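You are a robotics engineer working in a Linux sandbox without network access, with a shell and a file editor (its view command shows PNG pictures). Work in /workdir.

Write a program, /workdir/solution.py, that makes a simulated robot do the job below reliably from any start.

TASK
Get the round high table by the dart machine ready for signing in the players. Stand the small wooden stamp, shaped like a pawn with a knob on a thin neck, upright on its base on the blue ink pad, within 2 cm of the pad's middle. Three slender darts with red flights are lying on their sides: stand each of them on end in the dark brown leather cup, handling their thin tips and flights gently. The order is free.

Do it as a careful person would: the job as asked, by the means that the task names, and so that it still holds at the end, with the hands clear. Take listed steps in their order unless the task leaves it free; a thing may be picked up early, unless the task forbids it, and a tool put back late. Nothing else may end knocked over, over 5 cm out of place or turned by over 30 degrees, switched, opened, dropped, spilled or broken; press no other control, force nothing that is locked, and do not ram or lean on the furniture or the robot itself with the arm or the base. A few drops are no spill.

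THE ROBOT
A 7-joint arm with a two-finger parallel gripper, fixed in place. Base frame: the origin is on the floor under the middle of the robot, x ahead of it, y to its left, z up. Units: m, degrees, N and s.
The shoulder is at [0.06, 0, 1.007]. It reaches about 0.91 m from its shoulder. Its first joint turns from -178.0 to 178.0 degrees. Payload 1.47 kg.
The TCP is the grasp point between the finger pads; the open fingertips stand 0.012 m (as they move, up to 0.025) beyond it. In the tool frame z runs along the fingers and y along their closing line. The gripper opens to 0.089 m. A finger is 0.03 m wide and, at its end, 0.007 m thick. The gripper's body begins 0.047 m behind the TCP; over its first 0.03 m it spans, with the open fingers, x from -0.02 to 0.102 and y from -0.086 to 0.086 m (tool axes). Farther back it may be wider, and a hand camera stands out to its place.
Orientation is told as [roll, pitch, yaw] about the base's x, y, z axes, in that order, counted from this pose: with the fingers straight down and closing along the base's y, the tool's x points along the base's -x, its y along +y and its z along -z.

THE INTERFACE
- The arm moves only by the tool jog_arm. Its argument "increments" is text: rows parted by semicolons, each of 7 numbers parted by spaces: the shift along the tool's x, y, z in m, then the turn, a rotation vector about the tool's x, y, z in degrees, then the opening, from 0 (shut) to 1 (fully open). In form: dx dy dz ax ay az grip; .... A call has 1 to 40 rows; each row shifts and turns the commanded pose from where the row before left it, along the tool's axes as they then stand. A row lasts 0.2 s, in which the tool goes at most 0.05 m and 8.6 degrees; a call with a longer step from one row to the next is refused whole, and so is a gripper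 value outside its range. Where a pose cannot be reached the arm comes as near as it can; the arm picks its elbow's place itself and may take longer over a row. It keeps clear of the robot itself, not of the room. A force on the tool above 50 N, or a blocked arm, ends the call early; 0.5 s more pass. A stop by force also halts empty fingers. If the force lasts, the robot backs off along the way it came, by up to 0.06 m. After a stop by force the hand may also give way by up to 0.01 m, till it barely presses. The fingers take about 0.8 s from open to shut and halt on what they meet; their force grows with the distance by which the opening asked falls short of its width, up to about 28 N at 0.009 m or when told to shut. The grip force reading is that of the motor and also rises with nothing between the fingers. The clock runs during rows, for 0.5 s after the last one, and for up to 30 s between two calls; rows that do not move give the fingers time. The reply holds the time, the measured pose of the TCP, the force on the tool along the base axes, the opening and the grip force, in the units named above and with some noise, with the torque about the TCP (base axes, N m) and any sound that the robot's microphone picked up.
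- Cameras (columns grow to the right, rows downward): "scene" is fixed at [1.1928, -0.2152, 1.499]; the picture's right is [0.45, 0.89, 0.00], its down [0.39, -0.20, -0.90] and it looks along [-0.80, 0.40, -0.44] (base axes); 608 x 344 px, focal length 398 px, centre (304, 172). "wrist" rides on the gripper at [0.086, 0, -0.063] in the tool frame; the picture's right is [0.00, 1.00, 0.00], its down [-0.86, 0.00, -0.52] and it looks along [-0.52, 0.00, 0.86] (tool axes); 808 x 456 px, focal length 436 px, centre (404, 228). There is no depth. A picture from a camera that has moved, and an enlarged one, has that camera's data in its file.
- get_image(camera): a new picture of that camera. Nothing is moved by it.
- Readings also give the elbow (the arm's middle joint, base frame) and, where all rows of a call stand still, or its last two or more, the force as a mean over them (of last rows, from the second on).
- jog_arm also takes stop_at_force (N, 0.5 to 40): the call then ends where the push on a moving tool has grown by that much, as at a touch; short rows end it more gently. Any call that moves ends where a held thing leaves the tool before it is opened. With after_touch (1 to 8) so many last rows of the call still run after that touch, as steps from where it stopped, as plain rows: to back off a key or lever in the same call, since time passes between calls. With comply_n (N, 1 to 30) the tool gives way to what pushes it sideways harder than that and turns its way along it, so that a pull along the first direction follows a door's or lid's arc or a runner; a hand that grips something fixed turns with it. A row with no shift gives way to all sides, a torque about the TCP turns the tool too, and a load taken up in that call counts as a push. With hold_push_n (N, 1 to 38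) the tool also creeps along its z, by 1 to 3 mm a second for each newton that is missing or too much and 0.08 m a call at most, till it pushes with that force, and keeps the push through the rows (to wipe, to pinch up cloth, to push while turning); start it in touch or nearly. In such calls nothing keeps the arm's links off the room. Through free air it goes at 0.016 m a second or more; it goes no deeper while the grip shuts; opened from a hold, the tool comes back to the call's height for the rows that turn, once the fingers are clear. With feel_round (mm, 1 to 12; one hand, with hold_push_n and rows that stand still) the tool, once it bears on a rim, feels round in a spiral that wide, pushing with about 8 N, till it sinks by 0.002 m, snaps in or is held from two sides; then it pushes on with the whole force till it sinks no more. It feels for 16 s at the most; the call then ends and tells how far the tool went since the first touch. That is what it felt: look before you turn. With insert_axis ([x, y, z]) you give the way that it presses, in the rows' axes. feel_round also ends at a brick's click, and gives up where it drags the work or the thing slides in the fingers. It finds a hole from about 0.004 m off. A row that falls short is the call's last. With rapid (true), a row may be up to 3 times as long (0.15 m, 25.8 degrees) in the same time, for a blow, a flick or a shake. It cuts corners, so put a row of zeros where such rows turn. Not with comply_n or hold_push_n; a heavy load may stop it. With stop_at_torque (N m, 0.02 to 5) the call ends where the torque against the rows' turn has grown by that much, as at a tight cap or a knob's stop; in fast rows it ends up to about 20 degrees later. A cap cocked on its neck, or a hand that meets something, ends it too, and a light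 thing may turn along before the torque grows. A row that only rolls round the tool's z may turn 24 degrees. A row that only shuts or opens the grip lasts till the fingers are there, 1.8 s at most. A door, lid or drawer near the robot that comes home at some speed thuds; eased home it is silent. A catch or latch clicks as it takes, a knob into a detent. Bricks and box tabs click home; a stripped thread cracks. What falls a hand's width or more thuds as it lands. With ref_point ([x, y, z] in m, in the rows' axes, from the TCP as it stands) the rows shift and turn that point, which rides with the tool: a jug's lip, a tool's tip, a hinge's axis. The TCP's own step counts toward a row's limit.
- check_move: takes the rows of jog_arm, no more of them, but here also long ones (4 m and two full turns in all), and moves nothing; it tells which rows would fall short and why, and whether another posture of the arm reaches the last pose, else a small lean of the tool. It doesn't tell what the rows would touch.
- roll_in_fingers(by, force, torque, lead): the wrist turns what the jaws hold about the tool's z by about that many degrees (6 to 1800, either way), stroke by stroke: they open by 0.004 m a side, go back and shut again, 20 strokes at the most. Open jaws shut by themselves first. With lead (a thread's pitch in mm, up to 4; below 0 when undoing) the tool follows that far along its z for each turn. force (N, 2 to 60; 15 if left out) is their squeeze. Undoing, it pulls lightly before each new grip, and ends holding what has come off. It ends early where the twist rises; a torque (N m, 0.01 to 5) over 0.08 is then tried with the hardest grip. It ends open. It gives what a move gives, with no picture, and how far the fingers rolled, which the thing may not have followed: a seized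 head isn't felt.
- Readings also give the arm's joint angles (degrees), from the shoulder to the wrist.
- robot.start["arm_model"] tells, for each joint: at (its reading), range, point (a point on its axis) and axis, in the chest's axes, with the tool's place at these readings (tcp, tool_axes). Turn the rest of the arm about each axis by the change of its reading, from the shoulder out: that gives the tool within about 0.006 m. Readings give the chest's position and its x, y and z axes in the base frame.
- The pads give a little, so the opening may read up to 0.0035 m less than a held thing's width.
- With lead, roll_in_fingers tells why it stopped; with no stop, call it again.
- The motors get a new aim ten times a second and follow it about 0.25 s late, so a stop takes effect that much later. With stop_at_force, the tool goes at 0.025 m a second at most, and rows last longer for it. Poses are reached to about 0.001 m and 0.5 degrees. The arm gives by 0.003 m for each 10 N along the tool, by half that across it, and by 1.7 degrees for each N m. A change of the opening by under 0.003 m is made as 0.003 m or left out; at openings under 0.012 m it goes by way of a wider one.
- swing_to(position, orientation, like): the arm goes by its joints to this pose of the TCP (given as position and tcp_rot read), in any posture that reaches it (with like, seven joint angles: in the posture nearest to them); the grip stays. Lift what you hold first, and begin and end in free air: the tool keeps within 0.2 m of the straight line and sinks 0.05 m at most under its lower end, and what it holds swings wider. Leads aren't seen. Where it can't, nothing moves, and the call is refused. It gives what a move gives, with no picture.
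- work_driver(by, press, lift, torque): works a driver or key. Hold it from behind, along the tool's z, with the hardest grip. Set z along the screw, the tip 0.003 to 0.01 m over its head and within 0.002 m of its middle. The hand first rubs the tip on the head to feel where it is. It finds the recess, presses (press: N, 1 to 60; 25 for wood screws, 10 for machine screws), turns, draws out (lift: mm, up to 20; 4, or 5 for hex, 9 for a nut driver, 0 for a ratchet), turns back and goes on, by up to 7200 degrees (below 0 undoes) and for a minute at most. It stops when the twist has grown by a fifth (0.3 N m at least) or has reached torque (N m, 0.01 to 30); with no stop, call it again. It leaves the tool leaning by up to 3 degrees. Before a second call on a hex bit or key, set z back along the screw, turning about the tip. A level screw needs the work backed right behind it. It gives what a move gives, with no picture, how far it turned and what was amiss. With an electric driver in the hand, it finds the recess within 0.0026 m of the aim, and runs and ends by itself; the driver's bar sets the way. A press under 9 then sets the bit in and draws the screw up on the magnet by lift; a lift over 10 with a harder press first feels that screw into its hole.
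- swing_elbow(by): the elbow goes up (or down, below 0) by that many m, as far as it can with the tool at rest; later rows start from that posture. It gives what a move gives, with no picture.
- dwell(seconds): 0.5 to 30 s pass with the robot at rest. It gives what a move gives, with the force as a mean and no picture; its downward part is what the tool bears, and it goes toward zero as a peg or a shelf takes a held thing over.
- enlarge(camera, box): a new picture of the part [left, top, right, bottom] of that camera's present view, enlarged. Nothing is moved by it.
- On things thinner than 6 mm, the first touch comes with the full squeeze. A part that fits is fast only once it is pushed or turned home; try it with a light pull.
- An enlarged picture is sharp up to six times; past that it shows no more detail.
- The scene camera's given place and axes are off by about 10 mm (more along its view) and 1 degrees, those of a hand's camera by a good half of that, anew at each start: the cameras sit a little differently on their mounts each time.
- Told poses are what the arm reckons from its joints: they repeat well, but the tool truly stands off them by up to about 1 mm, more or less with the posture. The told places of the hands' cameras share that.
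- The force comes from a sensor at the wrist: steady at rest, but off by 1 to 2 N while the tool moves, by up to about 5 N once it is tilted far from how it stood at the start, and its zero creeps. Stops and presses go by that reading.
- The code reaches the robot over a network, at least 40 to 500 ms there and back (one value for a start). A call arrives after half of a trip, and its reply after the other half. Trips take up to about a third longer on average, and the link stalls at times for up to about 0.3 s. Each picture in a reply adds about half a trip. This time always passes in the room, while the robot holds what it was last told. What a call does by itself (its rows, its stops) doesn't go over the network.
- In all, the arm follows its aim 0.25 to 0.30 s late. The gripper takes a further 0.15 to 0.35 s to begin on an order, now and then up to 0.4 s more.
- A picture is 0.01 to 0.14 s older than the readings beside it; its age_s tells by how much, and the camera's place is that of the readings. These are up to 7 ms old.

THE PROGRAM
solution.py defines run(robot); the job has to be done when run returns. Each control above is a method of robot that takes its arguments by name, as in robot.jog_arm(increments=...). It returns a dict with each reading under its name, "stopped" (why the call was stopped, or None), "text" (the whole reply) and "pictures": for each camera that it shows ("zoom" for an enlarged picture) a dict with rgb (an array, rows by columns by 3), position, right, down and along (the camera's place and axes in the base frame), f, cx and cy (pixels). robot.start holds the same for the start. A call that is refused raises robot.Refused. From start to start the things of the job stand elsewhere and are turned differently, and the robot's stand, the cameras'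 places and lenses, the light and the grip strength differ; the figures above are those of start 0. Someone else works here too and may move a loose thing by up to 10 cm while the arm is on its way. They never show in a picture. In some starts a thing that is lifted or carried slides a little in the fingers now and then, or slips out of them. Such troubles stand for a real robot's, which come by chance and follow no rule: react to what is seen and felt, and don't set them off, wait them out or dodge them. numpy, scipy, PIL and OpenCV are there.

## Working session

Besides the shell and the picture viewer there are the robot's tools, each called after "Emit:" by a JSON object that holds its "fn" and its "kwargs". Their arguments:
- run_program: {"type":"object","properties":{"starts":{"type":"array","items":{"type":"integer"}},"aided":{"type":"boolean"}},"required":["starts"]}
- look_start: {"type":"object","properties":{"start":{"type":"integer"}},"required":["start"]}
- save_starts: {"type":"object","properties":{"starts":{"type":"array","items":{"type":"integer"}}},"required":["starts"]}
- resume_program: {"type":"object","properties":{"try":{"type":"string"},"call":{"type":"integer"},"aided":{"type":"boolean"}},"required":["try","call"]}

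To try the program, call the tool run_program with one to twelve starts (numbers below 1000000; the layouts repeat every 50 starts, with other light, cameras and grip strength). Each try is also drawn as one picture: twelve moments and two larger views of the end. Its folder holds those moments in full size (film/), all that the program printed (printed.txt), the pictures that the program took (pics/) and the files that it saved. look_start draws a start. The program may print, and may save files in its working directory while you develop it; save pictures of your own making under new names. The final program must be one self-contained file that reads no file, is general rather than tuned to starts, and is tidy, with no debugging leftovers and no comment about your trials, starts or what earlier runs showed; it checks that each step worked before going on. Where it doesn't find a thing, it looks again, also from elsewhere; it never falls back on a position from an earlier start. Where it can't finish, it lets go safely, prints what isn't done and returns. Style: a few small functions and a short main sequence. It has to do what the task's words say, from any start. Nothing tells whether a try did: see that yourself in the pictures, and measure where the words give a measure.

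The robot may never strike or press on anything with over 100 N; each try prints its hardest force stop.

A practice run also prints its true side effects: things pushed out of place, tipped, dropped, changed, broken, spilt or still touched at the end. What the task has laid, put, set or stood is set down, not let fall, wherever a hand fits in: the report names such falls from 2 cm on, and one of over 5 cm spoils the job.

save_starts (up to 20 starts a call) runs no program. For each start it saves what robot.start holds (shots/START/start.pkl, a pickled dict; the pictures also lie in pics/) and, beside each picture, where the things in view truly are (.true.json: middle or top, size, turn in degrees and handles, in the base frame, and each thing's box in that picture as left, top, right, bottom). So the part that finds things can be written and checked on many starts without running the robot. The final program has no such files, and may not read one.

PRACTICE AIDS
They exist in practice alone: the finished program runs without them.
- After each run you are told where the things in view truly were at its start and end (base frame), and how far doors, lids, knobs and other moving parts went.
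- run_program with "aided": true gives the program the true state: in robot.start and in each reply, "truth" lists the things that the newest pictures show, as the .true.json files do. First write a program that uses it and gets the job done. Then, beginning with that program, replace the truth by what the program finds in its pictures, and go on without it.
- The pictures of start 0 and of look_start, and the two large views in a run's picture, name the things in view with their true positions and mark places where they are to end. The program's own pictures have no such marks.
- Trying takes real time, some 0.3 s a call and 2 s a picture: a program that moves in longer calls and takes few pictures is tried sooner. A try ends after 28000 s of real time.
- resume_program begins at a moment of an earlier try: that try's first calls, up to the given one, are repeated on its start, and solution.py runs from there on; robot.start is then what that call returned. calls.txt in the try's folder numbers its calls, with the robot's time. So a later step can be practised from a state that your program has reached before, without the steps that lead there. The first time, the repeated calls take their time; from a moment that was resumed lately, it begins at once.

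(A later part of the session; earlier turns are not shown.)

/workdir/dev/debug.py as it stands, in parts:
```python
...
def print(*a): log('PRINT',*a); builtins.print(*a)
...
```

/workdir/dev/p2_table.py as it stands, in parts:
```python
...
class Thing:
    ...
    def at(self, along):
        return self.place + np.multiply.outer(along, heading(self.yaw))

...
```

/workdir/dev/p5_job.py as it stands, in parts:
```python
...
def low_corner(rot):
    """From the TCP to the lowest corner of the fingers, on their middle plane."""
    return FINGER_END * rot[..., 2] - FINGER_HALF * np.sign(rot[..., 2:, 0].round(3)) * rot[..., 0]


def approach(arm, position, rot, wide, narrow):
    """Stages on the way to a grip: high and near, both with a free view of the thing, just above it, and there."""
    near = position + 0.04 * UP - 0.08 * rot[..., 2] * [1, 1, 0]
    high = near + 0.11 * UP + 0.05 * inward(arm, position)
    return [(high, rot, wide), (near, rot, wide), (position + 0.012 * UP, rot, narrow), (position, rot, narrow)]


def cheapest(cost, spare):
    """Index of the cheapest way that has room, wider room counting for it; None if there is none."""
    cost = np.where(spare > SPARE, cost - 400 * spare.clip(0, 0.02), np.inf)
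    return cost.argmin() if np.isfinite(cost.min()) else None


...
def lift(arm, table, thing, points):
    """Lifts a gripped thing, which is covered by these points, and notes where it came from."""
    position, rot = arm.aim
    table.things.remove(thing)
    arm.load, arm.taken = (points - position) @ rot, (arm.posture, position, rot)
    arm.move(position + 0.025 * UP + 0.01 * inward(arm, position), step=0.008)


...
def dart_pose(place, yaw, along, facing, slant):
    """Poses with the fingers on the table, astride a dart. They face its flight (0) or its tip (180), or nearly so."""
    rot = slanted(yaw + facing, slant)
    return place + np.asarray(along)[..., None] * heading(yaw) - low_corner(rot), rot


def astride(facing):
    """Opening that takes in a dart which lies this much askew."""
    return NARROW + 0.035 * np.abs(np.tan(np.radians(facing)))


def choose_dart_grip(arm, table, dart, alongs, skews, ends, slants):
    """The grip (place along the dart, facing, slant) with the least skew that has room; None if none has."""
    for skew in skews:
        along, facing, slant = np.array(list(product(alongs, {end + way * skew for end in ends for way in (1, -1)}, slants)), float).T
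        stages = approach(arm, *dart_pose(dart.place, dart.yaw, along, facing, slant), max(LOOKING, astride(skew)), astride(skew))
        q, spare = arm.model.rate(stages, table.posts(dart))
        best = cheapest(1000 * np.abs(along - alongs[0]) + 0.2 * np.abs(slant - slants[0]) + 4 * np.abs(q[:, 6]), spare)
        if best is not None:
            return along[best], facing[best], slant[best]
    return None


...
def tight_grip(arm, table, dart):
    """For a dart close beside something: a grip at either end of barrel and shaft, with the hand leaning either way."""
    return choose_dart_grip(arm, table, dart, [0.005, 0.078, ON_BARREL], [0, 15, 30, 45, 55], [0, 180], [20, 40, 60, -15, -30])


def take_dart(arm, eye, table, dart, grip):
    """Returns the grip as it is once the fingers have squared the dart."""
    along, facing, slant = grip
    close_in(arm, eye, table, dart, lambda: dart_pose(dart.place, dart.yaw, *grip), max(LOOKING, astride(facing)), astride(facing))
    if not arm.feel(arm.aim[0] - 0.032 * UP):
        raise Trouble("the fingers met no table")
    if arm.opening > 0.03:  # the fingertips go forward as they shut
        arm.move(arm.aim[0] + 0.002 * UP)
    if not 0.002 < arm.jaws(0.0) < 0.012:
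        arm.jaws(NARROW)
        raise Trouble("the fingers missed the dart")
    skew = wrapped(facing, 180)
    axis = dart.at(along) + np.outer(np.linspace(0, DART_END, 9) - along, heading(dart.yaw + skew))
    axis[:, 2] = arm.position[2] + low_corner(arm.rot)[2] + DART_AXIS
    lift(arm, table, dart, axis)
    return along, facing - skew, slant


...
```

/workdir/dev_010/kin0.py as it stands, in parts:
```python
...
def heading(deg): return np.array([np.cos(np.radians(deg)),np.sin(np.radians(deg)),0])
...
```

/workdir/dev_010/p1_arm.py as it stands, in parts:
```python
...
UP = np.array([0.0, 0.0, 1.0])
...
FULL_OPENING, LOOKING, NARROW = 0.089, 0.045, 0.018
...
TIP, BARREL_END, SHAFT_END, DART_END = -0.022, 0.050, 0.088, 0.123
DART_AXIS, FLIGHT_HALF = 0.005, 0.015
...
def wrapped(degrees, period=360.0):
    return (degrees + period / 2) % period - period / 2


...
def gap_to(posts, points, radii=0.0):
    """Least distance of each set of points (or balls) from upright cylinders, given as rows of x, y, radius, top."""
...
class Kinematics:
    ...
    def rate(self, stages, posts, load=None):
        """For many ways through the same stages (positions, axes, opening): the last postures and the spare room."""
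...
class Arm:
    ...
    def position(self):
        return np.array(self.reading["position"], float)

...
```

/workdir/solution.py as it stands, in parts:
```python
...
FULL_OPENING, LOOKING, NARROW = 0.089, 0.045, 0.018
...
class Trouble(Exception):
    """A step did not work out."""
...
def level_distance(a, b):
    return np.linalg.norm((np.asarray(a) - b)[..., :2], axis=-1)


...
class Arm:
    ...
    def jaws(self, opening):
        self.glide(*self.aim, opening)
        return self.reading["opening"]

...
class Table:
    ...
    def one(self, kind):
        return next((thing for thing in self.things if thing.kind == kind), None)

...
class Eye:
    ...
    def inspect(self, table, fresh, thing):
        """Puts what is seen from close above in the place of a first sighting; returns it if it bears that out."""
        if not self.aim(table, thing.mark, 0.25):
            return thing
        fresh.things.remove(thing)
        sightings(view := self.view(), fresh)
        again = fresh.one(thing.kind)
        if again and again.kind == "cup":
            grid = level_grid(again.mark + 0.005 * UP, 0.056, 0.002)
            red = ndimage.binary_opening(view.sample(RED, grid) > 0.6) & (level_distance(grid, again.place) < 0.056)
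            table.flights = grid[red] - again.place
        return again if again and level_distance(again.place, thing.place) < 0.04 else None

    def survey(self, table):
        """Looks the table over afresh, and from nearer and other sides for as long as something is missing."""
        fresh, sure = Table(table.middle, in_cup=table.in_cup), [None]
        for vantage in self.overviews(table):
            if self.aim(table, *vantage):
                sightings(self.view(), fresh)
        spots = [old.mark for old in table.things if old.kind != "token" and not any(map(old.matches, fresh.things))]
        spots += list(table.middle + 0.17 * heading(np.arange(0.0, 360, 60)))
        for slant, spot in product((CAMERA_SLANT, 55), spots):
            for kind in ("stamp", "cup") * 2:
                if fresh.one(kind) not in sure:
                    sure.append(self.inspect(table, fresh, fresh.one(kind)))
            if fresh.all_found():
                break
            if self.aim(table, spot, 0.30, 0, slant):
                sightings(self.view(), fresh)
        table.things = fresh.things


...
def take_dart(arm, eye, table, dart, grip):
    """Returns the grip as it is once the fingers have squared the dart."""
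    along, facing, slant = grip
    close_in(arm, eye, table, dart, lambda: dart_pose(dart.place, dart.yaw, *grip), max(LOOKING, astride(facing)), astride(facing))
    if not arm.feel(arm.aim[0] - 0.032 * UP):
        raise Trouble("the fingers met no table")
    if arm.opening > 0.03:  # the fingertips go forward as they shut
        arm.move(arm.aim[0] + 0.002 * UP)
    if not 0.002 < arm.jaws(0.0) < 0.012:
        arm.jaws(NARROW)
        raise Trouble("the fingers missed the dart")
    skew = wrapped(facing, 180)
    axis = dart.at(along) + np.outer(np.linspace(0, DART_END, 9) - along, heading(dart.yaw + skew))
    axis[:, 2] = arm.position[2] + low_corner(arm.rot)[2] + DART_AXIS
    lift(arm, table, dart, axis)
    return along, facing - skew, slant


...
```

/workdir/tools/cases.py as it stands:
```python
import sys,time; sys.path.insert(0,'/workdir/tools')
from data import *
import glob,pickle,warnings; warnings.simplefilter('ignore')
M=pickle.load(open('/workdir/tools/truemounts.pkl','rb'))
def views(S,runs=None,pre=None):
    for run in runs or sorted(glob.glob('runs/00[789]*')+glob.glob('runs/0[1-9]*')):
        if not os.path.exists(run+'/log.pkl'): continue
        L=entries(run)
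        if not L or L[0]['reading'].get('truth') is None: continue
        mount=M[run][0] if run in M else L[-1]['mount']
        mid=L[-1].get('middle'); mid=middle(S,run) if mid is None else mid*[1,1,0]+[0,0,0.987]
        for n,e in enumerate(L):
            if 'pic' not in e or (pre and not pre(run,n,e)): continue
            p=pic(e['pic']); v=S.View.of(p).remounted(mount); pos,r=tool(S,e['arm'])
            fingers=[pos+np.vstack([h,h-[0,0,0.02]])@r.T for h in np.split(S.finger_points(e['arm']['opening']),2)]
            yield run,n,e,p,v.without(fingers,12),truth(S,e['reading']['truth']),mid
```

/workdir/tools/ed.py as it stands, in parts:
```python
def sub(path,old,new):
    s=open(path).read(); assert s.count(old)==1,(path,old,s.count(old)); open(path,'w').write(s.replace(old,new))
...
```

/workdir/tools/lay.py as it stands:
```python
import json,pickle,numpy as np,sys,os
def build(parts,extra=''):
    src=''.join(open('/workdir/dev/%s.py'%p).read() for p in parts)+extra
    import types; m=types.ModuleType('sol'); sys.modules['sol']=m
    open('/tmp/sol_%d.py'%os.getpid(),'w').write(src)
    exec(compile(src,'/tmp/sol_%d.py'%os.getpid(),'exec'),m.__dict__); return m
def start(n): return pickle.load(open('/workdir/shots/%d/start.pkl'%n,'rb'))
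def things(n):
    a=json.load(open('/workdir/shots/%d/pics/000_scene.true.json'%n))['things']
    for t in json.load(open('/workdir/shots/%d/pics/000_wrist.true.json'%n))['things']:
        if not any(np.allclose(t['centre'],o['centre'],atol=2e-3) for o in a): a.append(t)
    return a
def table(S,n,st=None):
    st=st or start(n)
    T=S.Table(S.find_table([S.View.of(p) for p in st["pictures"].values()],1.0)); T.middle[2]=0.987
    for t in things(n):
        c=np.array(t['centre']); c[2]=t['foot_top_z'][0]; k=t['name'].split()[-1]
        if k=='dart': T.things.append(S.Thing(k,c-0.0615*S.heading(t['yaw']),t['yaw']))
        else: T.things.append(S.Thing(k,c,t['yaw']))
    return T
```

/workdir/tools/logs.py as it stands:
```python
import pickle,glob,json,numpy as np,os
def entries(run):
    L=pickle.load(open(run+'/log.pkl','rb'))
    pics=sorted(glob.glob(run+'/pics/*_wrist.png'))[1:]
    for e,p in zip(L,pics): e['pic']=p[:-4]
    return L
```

```bash
cd /workdir && grep -E "^[A-Z]|confirm|left the tool" runs/012_start72/log.txt | tail -32; python3 - <<'E'
import sys; sys.path.insert(0,'tools')
from logs import *
L=entries('runs/012_start72')
for i in range(52,66):
    print(i,L[i]['call'],L[i]['pic'][-9:],[(t['name'].split()[-1],t['centre'],t['yaw'],t.get('tilt')) for t in L[i]['reading']['truth'] or [] if 'dart' in t['name'] or 'cup' in t['name']])
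E
cat tools/show.py; cat tools/t_stuck.py
```

```text
    confirm cup [0.399 0.126 0.989] -3 d0.26 e1.6
    confirm cup [0.399 0.126 0.989] -3 d0.26 e1.6
LEAVE_CUP
SURVEY
TABLE ['dart', 'dart', 'pad', 'token', 'stamp', 'cup'] in_cup 2 flights 223 stands True cpu 39
TAKE DART [0.294 0.209 0.989] 287 [3.e-02 0.e+00 4.e+01]
    confirm dart [0.294 0.209 0.989] 287 d0.54 e21.8
PRINT Starting the step anew: the dart is no longer where it was.
SURVEY
TABLE ['dart', 'pad', 'token', 'stamp', 'cup'] in_cup 2 flights 224 stands True cpu 45
TAKE DART [0.557 0.097 0.989] 130 [3.0e-02 1.8e+02 2.0e+01]
    confirm dart [0.557 0.097 0.989] 130 d0.39 e0.9
    confirm dart [0.557 0.094 0.989] 130 d0.29 e2.8
LAY_DART_ANEW
SURVEY
TABLE ['dart', 'pad', 'token', 'stamp', 'cup'] in_cup 2 flights 232 stands True cpu 51
TAKE DART [0.608 0.121 0.989] 220 [7.4e-02 1.8e+02 5.0e+01]
    confirm dart [0.605 0.12  0.989] 220 d0.34 e1.0
    confirm dart [0.606 0.12  0.989] 220 d0.19 e2.0
CUP SIDE [96.] [array([0.021]), array([0.001])]
    confirm cup [0.399 0.126 0.989] -1 d0.26 e1.0
    confirm cup [0.399 0.126 0.989] -1 d0.26 e1.0
LEAVE_CUP
SURVEY
TABLE ['dart', 'pad', 'token', 'stamp', 'cup'] in_cup 3 flights 234 stands True cpu 57
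TAKE DART [0.295 0.216 0.989] 285 [3.e-02 0.e+00 4.e+01]
    confirm dart [0.295 0.216 0.989] 285 d0.54 e33.4
    confirm dart [0.295 0.216 0.989] 285 d0.54 e33.4
PRINT Starting the step anew: the fingers missed the dart.
SURVEY
TABLE ['pad', 'token', 'stamp', 'cup'] in_cup 3 flights 256 stands True cpu 63
PRINT Done.
52 194 229_wrist [('dart', [0.397, 0.149, 1.052], 93.0, 76), ('cup', [0.398, 0.126, 1.032], 91.0, 0), ('dart', [0.377, 0.126, 1.051], 177.0, 73), ('dart', [0.558, 0.081, 0.992], -140.0, 0)]
53 202 238_wrist [('dart', [0.397, 0.149, 1.052], 93.0, 76), ('cup', [0.398, 0.126, 1.032], 91.0, 0), ('dart', [0.377, 0.126, 1.051], 177.0, 73), ('dart', [0.401, 0.099, 1.193], 97.0, 78)]
54 204 240_wrist [('dart', [0.397, 0.149, 1.052], 93.0, 76), ('cup', [0.398, 0.126, 1.032], 91.0, 0), ('dart', [0.377, 0.126, 1.051], 177.0, 73), ('dart', [0.397, 0.139, 1.163], 97.0, 78)]
55 213 250_wrist [('dart', [0.398, 0.151, 1.052], 98.0, 78), ('cup', [0.398, 0.126, 1.032], 91.0, 0), ('dart', [0.375, 0.128, 1.051], 157.0, 76), ('dart', [0.389, 0.142, 1.051], 123.0, 77)]
56 215 252_wrist [('dart', [0.398, 0.151, 1.052], 98.0, 78), ('cup', [0.398, 0.126, 1.032], 91.0, 0), ('dart', [0.375, 0.128, 1.051], 157.0, 76), ('dart', [0.389, 0.142, 1.051], 123.0, 77)]
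57 217 254_wrist [('dart', [0.398, 0.151, 1.052], 98.0, 78), ('cup', [0.398, 0.126, 1.032], 91.0, 0), ('dart', [0.375, 0.128, 1.051], 157.0, 76), ('dart', [0.389, 0.142, 1.051], 123.0, 77)]
58 220 257_wrist [('dart', [0.398, 0.151, 1.052], 98.0, 78), ('cup', [0.398, 0.126, 1.032], 91.0, 0), ('dart', [0.375, 0.128, 1.051], 157.0, 76), ('dart', [0.389, 0.142, 1.051], 123.0, 77)]
59 225 263_wrist [('dart', [0.398, 0.151, 1.052], 98.0, 78), ('cup', [0.398, 0.126, 1.032], 91.0, 0), ('dart', [0.375, 0.128, 1.051], 157.0, 76), ('dart', [0.389, 0.142, 1.051], 123.0, 77)]
60 227 265_wrist [('dart', [0.398, 0.151, 1.052], 98.0, 78), ('cup', [0.398, 0.126, 1.032], 91.0, 0), ('dart', [0.375, 0.128, 1.051], 157.0, 76), ('dart', [0.389, 0.142, 1.051], 123.0, 77)]
61 238 277_wrist [('dart', [0.398, 0.151, 1.052], 98.0, 78), ('cup', [0.398, 0.126, 1.032], 91.0, 0), ('dart', [0.375, 0.128, 1.051], 157.0, 76), ('dart', [0.389, 0.142, 1.051], 123.0, 77)]
62 240 279_wrist [('dart', [0.398, 0.151, 1.052], 98.0, 78), ('cup', [0.398, 0.126, 1.032], 91.0, 0), ('dart', [0.375, 0.128, 1.051], 157.0, 76), ('dart', [0.389, 0.142, 1.051], 123.0, 77)]
63 242 281_wrist [('dart', [0.398, 0.151, 1.052], 98.0, 78), ('cup', [0.398, 0.126, 1.032], 91.0, 0), ('dart', [0.375, 0.128, 1.051], 157.0, 76), ('dart', [0.389, 0.142, 1.051], 123.0, 77)]
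64 245 284_wrist [('dart', [0.398, 0.151, 1.052], 98.0, 78), ('cup', [0.398, 0.126, 1.032], 91.0, 0), ('dart', [0.375, 0.128, 1.051], 157.0, 76), ('dart', [0.389, 0.142, 1.051], 123.0, 77)]
from cases import *
S=build(['p1_arm','p2_table','p3_see'])
ims=[]
def draw(im,v,t,col):
    for o in S.PATTERNS[t.shape].outlines:
        for q in v.pixels(t.spots(o.far)): cv2.circle(im,tuple(np.round(q).astype(int)),1,col,-1)
for a in sys.argv[1:]:
    r,n=a.split(':'); r='runs/0'+r.replace('/','_start')
    for run,n,e,p,v,tr,mid in views(S,[r],lambda _,k,e:k==int(n)):
        L=entries(run); T=S.Table(mid,[S.replace(t,doubt=0.01) for x in L for k,t in truth(S,x['reading']['truth']) if k=='pad'][:1])
        im=(255*(p['rgb'][:,:,::-1]/255.)**0.8).astype(np.uint8).copy()
        for s in S.sightings(v,T): draw(im,v,s,(0,255,0))
        ims.append(im)
montage(ims,'view/m.png',2 if len(ims)<7 else 3,1.0 if len(ims)<7 else 0.75,sys.argv[1:])
import sys; sys.path.insert(0,'/workdir/tools')
from lay import *
from multiprocessing import Pool
import types
S=build(['p1_arm','p2_table','p3_see','p4_eye','p5_job'])
def one(n):
    st=start(n); arm=S.Arm(types.SimpleNamespace(start=st)); rng=np.random.default_rng(n); out=[]
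    for trial in range(12):
        T=table(S,n,st)
        if len(T.darts)<3 or not(T.cup and T.pad and T.stamp): return []
        T.stamp.place,T.stamp.yaw=T.pad.place+0.013*S.UP,T.pad.yaw
        ds=T.darts; rng.shuffle(ds); k=rng.integers(0,3)
        for d in ds[1:1+k]: T.things.remove(d)
        T.flights=np.array([0.03*S.heading(a+b) for a in rng.uniform(0,360,k) for b in(-20,0,20)]).reshape(-1,3)
        d=ds[0]; home=d.at(0.06); T.things.remove(d)
        while True:
            s=rng.uniform(0,1); c=home*(1-s)+T.cup.place*s+np.r_[rng.normal(0,0.04,2),0]; yaw=rng.uniform(0,360)
            new=S.Thing('dart',c-0.05*S.heading(yaw),yaw); pts=new.at(np.linspace(-0.02,0.123,15))
            if S.gap_to(T.posts(*T.darts,T.pad,T.one('token') or T.pad)[1:],pts+0.004*S.UP)>0.004 and not T.on_pad(pts) and S.level_distance(pts[2:7],T.middle).max()<0.29: break
        T.things.append(new)
        while T.darts:
            ok=[x for x in T.darts if S.cup_grip(arm,T,x) or S.any_grip(arm,T,x) or S.tight_grip(arm,T,x)]
            if not ok: break
            for x in ok: T.things.remove(x)
        out.append((n,trial,T if T.darts else None))
    return out
if __name__=='__main__':
    R=sum(Pool(2).map(one,range(40),1),[]); bad=[r for r in R if r[2]]; print(len(R),len(bad))
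    for n,t,T in bad:
        print(n,t,len(T.darts),[('cup %.0f pad %.0f reach %.2f'%(1000*(S.level_distance(x.at(np.linspace(0,.088,12)),T.cup.place).min()-.0375),1000*S.level_distance(x.at(np.linspace(0,.088,12)),T.pad.place).min(),S.level_distance(x.at(0.03),np.array([.06,0,0])))) for x in T.darts])
    pickle.dump([(n,T.middle,[vars(x) for x in T.things],T.flights) for n,t,T in bad],open('/tmp/stuck.pkl','wb'))Traceback (most recent call last):
  File "<stdin>", line 5, in <module>
IndexError: list index out of range
```

```bash
cd /workdir && grep -nE "seen.*dart\[0\.29[0-9] 0\.2[01]|^   pic|^SURVEY|^TABLE" runs/012_start72/log.txt | grep -B1 "seen" | cut -c1-170
```

```text
215:   pic 35 call 135
217:    seen dart[0.558 0.096 130 d0.44]e1.2 dart[0.294 0.209 287 d0.54]e21.8!!
--
343:   pic 55 call 213
345:    seen dart[0.295 0.216 285 d0.54]e33.4!!
```

```bash
cd /workdir && python3 tools/show.py 12/72:35 12/72:55
```

```text
(no output)
```

View /workdir/view/m.png

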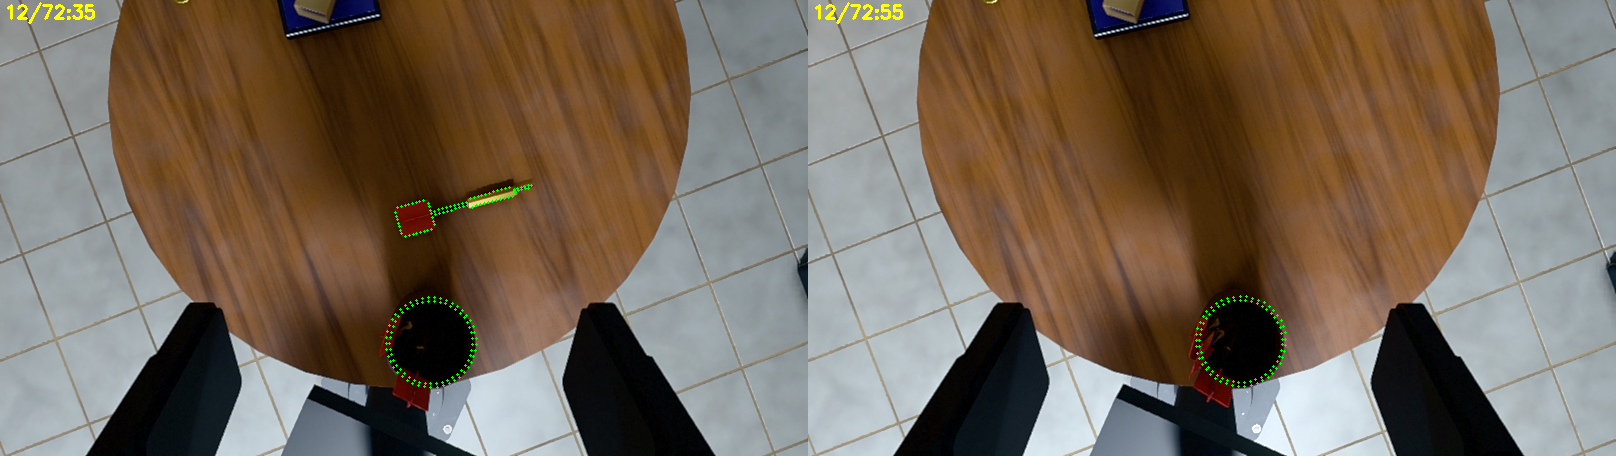

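```bash
cd /workdir && cp -r dev dev_012 && cat tools/ed.py && (time timeout 550 python3 tools/t_stuck.py) 2>&1 | tail -30
```

```text
def sub(path,old,new):
    s=open(path).read(); assert s.count(old)==1,(path,old,s.count(old)); open(path,'w').write(s.replace(old,new))
def between(path,a,b,new):
    s=open(path).read(); i=s.index(a); j=s.index(b,i) if b else len(s); open(path,'w').write(s[:i]+new+s[j:])
A='dev/p1_arm.py'; T='dev/p2_table.py'; V='dev/p3_see.py'; Y='dev/p4_eye.py'; J='dev/p5_job.py'; D='dev/debug.py'
480 7
2 0 2 ['cup 347 pad 252 reach 0.70', 'cup 332 pad 227 reach 0.68']
16 4 1 ['cup 6 pad 252 reach 0.57']
16 5 1 ['cup 9 pad 260 reach 0.59']
16 9 1 ['cup 11 pad 245 reach 0.58']
20 2 1 ['cup 13 pad 331 reach 0.56']
37 0 1 ['cup 14 pad 183 reach 0.58']
37 10 1 ['cup 23 pad 150 reach 0.57']

real	1m15.080s
user	2m20.354s
sys	0m3.665s
```

```bash
cd /workdir && python3 - <<'E'
import sys; sys.path.insert(0,'tools')
from ed import *
sub(J,'''def choose_dart_grip(arm, table, dart, alongs, skews, ends, slants):
    """The grip (place along the dart, facing, slant) with the least skew that has room; None if none has."""
    for skew in skews:
        along, facing, slant = np.array(list(product(alongs, {end + way * skew for end in ends for way in (1, -1)}, slants)), float).T
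        stages = approach(arm, *dart_pose(dart.place, dart.yaw, along, facing, slant), max(LOOKING, astride(skew)), astride(skew))
        q, spare = arm.model.rate(stages, table.posts(dart))
        best = cheapest(1000 * np.abs(along - alongs[0]) + 0.2 * np.abs(slant - slants[0]) + 4 * np.abs(q[:, 6]), spare)
''','''def squared(dart, along, facing):
    """Points on a dart's axis, from the barrel's front end, once the fingers have shut on it and turned it their way."""
    from_grip = np.linspace(0, DART_END, 9) - np.asarray(along)[..., None]
    way = heading(dart.yaw + wrapped(facing, 180))
    return (dart.at(along) + DART_AXIS * UP)[..., None, :] + from_grip[..., None] * way[..., None, :]


def choose_dart_grip(arm, table, dart, alongs, skews, ends, slants, shove=0.0):
    """The least skewed grip (place along the dart, facing, slant) that has room, or None.

    As it turns, the dart may push no other thing farther than `shove`.
    """
    posts, widths = table.posts(dart), np.repeat([DART_AXIS, FLIGHT_HALF], [6, 3])
    least_gap = min(0.0, gap_to(posts[1:], squared(dart, 0.0, 0.0), widths)) - shove - 0.001
    for skew in skews:
        facings = {end + way * skew for end in ends for way in (1, -1)}
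        along, facing, slant = np.array(list(product(alongs, facings, slants)), float).T
        pose = dart_pose(dart.place, dart.yaw, along, facing, slant)
        q, spare = arm.model.rate(approach(arm, *pose, max(LOOKING, astride(skew)), astride(skew)), posts)
        spare[gap_to(posts[1:], squared(dart, along, facing), widths) < least_gap] = -1
        best = cheapest(1000 * np.abs(along - alongs[0]) + 0.2 * np.abs(slant - slants[0]) + 4 * np.abs(q[:, 6]), spare)
''')
sub(J,'''[0, 15, 30, 45, 55], [0, 180], [20, 40, 60, -15, -30])''','''[0, 15, 30, 45, 55], [0, 180], [20, 40, 60, -15, -30], 0.02)''')
sub(J,'''    skew = wrapped(facing, 180)
    axis = dart.at(along) + np.outer(np.linspace(0, DART_END, 9) - along, heading(dart.yaw + skew))
    axis[:, 2] = arm.position[2] + low_corner(arm.rot)[2] + DART_AXIS
    lift(arm, table, dart, axis)
    return along, facing - skew, slant
''','''    axis = squared(dart, along, facing)
    axis[:, 2] = arm.position[2] + low_corner(arm.rot)[2] + DART_AXIS
    lift(arm, table, dart, axis)
    return along, facing - wrapped(facing, 180), slant
''')
E
(time timeout 550 python3 tools/t_stuck.py) 2>&1 | tail -30
```

```text
480 13
0 10 1 ['cup 15 pad 180 reach 0.47']
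2 0 2 ['cup 347 pad 252 reach 0.70', 'cup 332 pad 227 reach 0.68']
4 4 1 ['cup 6 pad 293 reach 0.48']
9 11 1 ['cup 6 pad 164 reach 0.45']
12 4 1 ['cup 15 pad 244 reach 0.57']
16 4 1 ['cup 6 pad 252 reach 0.57']
16 5 1 ['cup 9 pad 260 reach 0.59']
16 9 1 ['cup 11 pad 245 reach 0.58']
18 5 1 ['cup 7 pad 154 reach 0.47']
20 1 1 ['cup 16 pad 313 reach 0.48']
20 2 1 ['cup 13 pad 331 reach 0.56']
37 0 1 ['cup 14 pad 183 reach 0.58']
37 10 1 ['cup 23 pad 150 reach 0.57']

real	1m26.354s
user	2m43.568s
sys	0m3.495s
```

```bash
cd /workdir && python3 - <<'E'
import sys; sys.path.insert(0,'tools')
from ed import *
sub(J,'''[20, 40, 60, -15, -30], 0.02)''','''[20, 40, 60, -15, -30], 0.032)''')
E
(time timeout 550 python3 tools/t_stuck.py) 2>&1 | tail -30; cat tools/lay.py | head -50
```

```text
480 9
2 0 2 ['cup 347 pad 252 reach 0.70', 'cup 332 pad 227 reach 0.68']
9 11 1 ['cup 6 pad 164 reach 0.45']
16 4 1 ['cup 6 pad 252 reach 0.57']
16 5 1 ['cup 9 pad 260 reach 0.59']
16 9 1 ['cup 11 pad 245 reach 0.58']
18 5 1 ['cup 7 pad 154 reach 0.47']
20 2 1 ['cup 13 pad 331 reach 0.56']
37 0 1 ['cup 14 pad 183 reach 0.58']
37 10 1 ['cup 23 pad 150 reach 0.57']

real	1m14.500s
user	2m22.735s
sys	0m3.627s
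import json,pickle,numpy as np,sys,os
def build(parts,extra=''):
    src=''.join(open('/workdir/dev/%s.py'%p).read() for p in parts)+extra
    import types; m=types.ModuleType('sol'); sys.modules['sol']=m
    open('/tmp/sol_%d.py'%os.getpid(),'w').write(src)
    exec(compile(src,'/tmp/sol_%d.py'%os.getpid(),'exec'),m.__dict__); return m
def start(n): return pickle.load(open('/workdir/shots/%d/start.pkl'%n,'rb'))
def things(n):
    a=json.load(open('/workdir/shots/%d/pics/000_scene.true.json'%n))['things']
    for t in json.load(open('/workdir/shots/%d/pics/000_wrist.true.json'%n))['things']:
        if not any(np.allclose(t['centre'],o['centre'],atol=2e-3) for o in a): a.append(t)
    return a
def table(S,n,st=None):
    st=st or start(n)
    T=S.Table(S.find_table([S.View.of(p) for p in st["pictures"].values()],1.0)); T.middle[2]=0.987
    for t in things(n):
        c=np.array(t['centre']); c[2]=t['foot_top_z'][0]; k=t['name'].split()[-1]
        if k=='dart': T.things.append(S.Thing(k,c-0.0615*S.heading(t['yaw']),t['yaw']))
        else: T.things.append(S.Thing(k,c,t['yaw']))
    return T
```

```bash
cd /workdir && python3 - <<'E'
import sys; sys.path.insert(0,'tools')
from ed import *
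sub(Y,'''        again = fresh.one(thing.kind)
        if again and again.kind == "cup":
''','''        again = next((new for new in fresh.things if new.kind == thing.kind and level_distance(new.place, thing.place) < 0.04), None)
        if again and again.kind == "cup":
''')
sub(Y,'''        return again if again and level_distance(again.place, thing.place) < 0.04 else None
''','''        return again

    def wants_close_look(self, thing):
        return thing.kind in ("stamp", "cup") or any(map(thing.matches, self.seemed_gone))
''')
sub(Y,'''        fresh, sure = Table(table.middle, in_cup=table.in_cup), [None]
''','''        fresh, sure = Table(table.middle, in_cup=table.in_cup), []
''')
sub(Y,'''            for kind in ("stamp", "cup") * 2:
                if fresh.one(kind) not in sure:
                    sure.append(self.inspect(table, fresh, fresh.one(kind)))
''','''            for _ in range(6):
                if unsure := [thing for thing in fresh.things if self.wants_close_look(thing) and thing not in sure]:
                    sure.append(self.inspect(table, fresh, max(unsure, key=lambda thing: thing.kind)))
''')
sub(J,'''        arm.jaws(NARROW)
        raise Trouble("the fingers missed the dart")
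''','''        eye.seemed_gone.append(replace(dart))
        arm.jaws(NARROW)
        raise Trouble("the fingers missed the dart")
''')
E
cat build.sh; python3 - <<'E'
import re
s=open('/workdir/solution.py').read()
E
./build.sh && awk 'length>120{c++} length>130{d++} END{print c,d}' solution.py && awk 'length>120{print FILENAME":"FNR": "length}' dev/p[1-5]_*.py | wc -l; python3 -m pyflakes solution.py 2>&1 | head
```

```text
#!/bin/sh
cd /workdir; cat dev/p1_arm.py dev/p2_table.py dev/p3_see.py dev/p4_eye.py dev/p5_job.py $( [ "$1" = debug ] && echo dev/debug.py ) > solution.py; python3 -m py_compile solution.py && wc -l solution.py
1082 solution.py
34 6
34
python3.13: No module named pyflakes
```

```bash
cd /workdir && awk 'length>120{print FILENAME":"FNR": "$0}' dev/p[1-5]_*.py; python3 - <<'E'
import ast,re,collections
s=open('/workdir/solution.py').read(); t=ast.parse(s)
names=collections.Counter(re.findall(r'[A-Za-z_]\w*',s))
defs=set()
for n in ast.walk(t):
    if isinstance(n,(ast.FunctionDef,ast.ClassDef)): defs.add(n.name)
    if isinstance(n,ast.Name) and isinstance(n.ctx,ast.Store): defs.add(n.id)
    if isinstance(n,ast.Attribute) and isinstance(n.ctx,ast.Store): defs.add(n.attr)
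    if isinstance(n,ast.alias): defs.add((n.asname or n.name).split('.')[0])
print('used once:',[d for d in defs if names[d]==1])
for f in ast.walk(t):
    if isinstance(f,ast.FunctionDef):
        loads={n.id for n in ast.walk(f) if isinstance(n,ast.Name) and isinstance(n.ctx,ast.Load)}
        un=[a.arg for a in f.args.args if a.arg not in loads and a.arg not in('self','cls')]+[n.id for n in ast.walk(f) if isinstance(n,ast.Name) and isinstance(n.ctx,ast.Store) and n.id not in loads and n.id!='_']
        if un: print(f.name,un)
print(sorted([(f.end_lineno-f.lineno+1,f.name) for f in ast.walk(t) if isinstance(f,ast.FunctionDef)])[-12:])
E
```

```text
dev/p1_arm.py:286:             reading = self.robot.swing_to(position=position.tolist(), orientation=angles.tolist(), like=np.degrees(q).tolist())
dev/p2_table.py:10:     "fallen stamp": [(x, y, 0.016, 0.032) for x, y in ((0.011, -0.02), (0.011, 0.02), (0.02, 0), (0.04, 0), (0.062, 0))],
dev/p2_table.py:12:     "dart": [(x, 0, 0.006, 0.010) for x in np.arange(-0.015, 0.09, 0.012)] + [(x, 0, 0.018, 0.010) for x in (0.098, 0.114)],
dev/p2_table.py:18:     """`place` is the middle of its foot. For a lying dart or stamp it is under the heavy end, and `yaw` points to the other."""
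dev/p2_table.py:26:     mark = property(lambda self: self.spots(PATTERNS[self.shape].centre))  # the middle of the outline by which it is known
dev/p2_table.py:63:         """The table and the things on it as upright cylinders (x, y, radius, top), less these and the pad under them."""
dev/p2_table.py:77:         return self.pad and (np.abs((points - self.pad.place) @ self.pad.axes)[:, :2] < np.divide(PAD_SIZE, 2)).all(1).any()
dev/p3_see.py:18:     halo = 12 * cv2.GaussianBlur(np.float32((red > 240) & (blue > 170) & (red > blue + 10) & (shine > 0.3)), (0, 0), 6)  # a glint tints what is round it
dev/p3_see.py:20:             np.maximum(np.minimum(green - blue, -off_wood) / (np.maximum(bright, 0.6 * level) + 10) / 0.3 - halo, shine),
dev/p3_see.py:89:     """An edge that shows in one cue, in the thing's axes: its points where it faces the camera, and where it doesn't."""
dev/p3_see.py:99:         sides = [np.linspace(a, b, int(np.linalg.norm(b - a) / 0.005) + 3)[1:-1] for a, b in zip(corners, np.roll(corners, -1, 0))]
dev/p3_see.py:123:     """How a thing looks. Its first two outlines must be so much in sight and so clear: edge contrast times strength inside."""
dev/p3_see.py:150:             steps = [outline.steps(view, places, poses[:, 2], 0.003 if size > 0.5 else 0.0016) for outline in self.outlines]
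dev/p3_see.py:154:         thing.doubt = np.linalg.norm(view.position - blob) / (view.steepness(blob) * self.share(view, thing) + 1e-3) ** 2
dev/p3_see.py:177:             if thing.doubt < 1.1 and level_distance(thing.place, table.middle) < TABLE_RADIUS + 0.015 and self.suits(view, thing):
dev/p3_see.py:201:     found = [pair for shape, pattern in PATTERNS.items() if shape.endswith(kind) for pair in pattern.matches(view, table)]
dev/p3_see.py:214:                 view = view.without([thing.spots(np.vstack([each.near, each.far])) for each in PATTERNS[thing.shape].outlines], 2)
dev/p4_eye.py:16:         pixels = [cameras[view].pixels(places[mark] + (marks[mark][2] - height) * UP) - pixel for view, mark, pixel in seen]
dev/p4_eye.py:36:         q, spare = self.arm.model.rate([(target - distance * along - rot @ CAMERA_AT, rot, FULL_OPENING)], table.posts())
dev/p4_eye.py:57:         """Measures a thing anew. If it seems gone the step ends, unless it seemed so before and was found there after all."""
dev/p4_eye.py:70:         """Finds how the camera sits on its mount, and the table's height, from the same things seen from several sides."""
dev/p4_eye.py:88:             self.mount, table.middle[2] = adjusted([view for view, _ in shots], marks, seen, self.mount, table.middle[2])
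dev/p4_eye.py:96:         again = next((new for new in fresh.things if new.kind == thing.kind and level_distance(new.place, thing.place) < 0.04), None)
dev/p5_job.py:76:     """For a stamp taken in this pose: the ways to stand it on the pad, their postures with the pad in view, the cheapest."""
dev/p5_job.py:156:     """Points on a dart's axis, from the barrel's front end, once the fingers have shut on it and turned it their way."""
dev/p5_job.py:188:     return choose_dart_grip(arm, table, dart, [ON_BARREL, 0.012, 0.062], [0, 10, 20, 30, 45], [0, 180], [20, 8, 30, 40, 50, 60])
dev/p5_job.py:193:     return choose_dart_grip(arm, table, dart, [0.005, 0.078, ON_BARREL], [0, 15, 30, 45, 55], [0, 180], [20, 40, 60, -15, -30], 0.032)
dev/p5_job.py:199:     close_in(arm, eye, table, dart, lambda: dart_pose(dart.place, dart.yaw, *grip), max(LOOKING, astride(facing)), astride(facing))
dev/p5_job.py:215:     """Where to lay a held dart so that it is easily taken for the cup: the posture above that spot, and the dart there."""
dev/p5_job.py:247:     """Stages that bring a held dart into the cup from each azimuth, how far ahead it ends and how high off the floor."""
dev/p5_job.py:318:     """Puts one of these darts in the cup, or else lays one so that it can be taken for the cup; tells whether it could."""
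dev/p5_job.py:334:     """First the darts that the stamp on the pad or darts in the cup would shut in, then the stamp, then the other darts."""
dev/p5_job.py:337:     return move_a_dart(arm, eye, table, close) or move_stamp(arm, eye, table) or move_a_dart(arm, eye, table, table.darts)
dev/p5_job.py:351:     return ["the stamp does not stand on the pad"] * (not table.stamp_stands()) + [f"{darts} of the darts not in the cup"] * (darts > 0)
used once: ['run', 'minimize']
[(14, 'knob_grip'), (16, 'take_dart'), (17, 'choose_cup_side'), (17, 'choose_dart_grip'), (17, 'survey'), (18, 'run'), (19, 'colour_cues'), (19, 'stand_dart_in_cup'), (20, 'calibrate'), (20, 'cup_stages'), (21, 'free_spot'), (26, 'route')]
```

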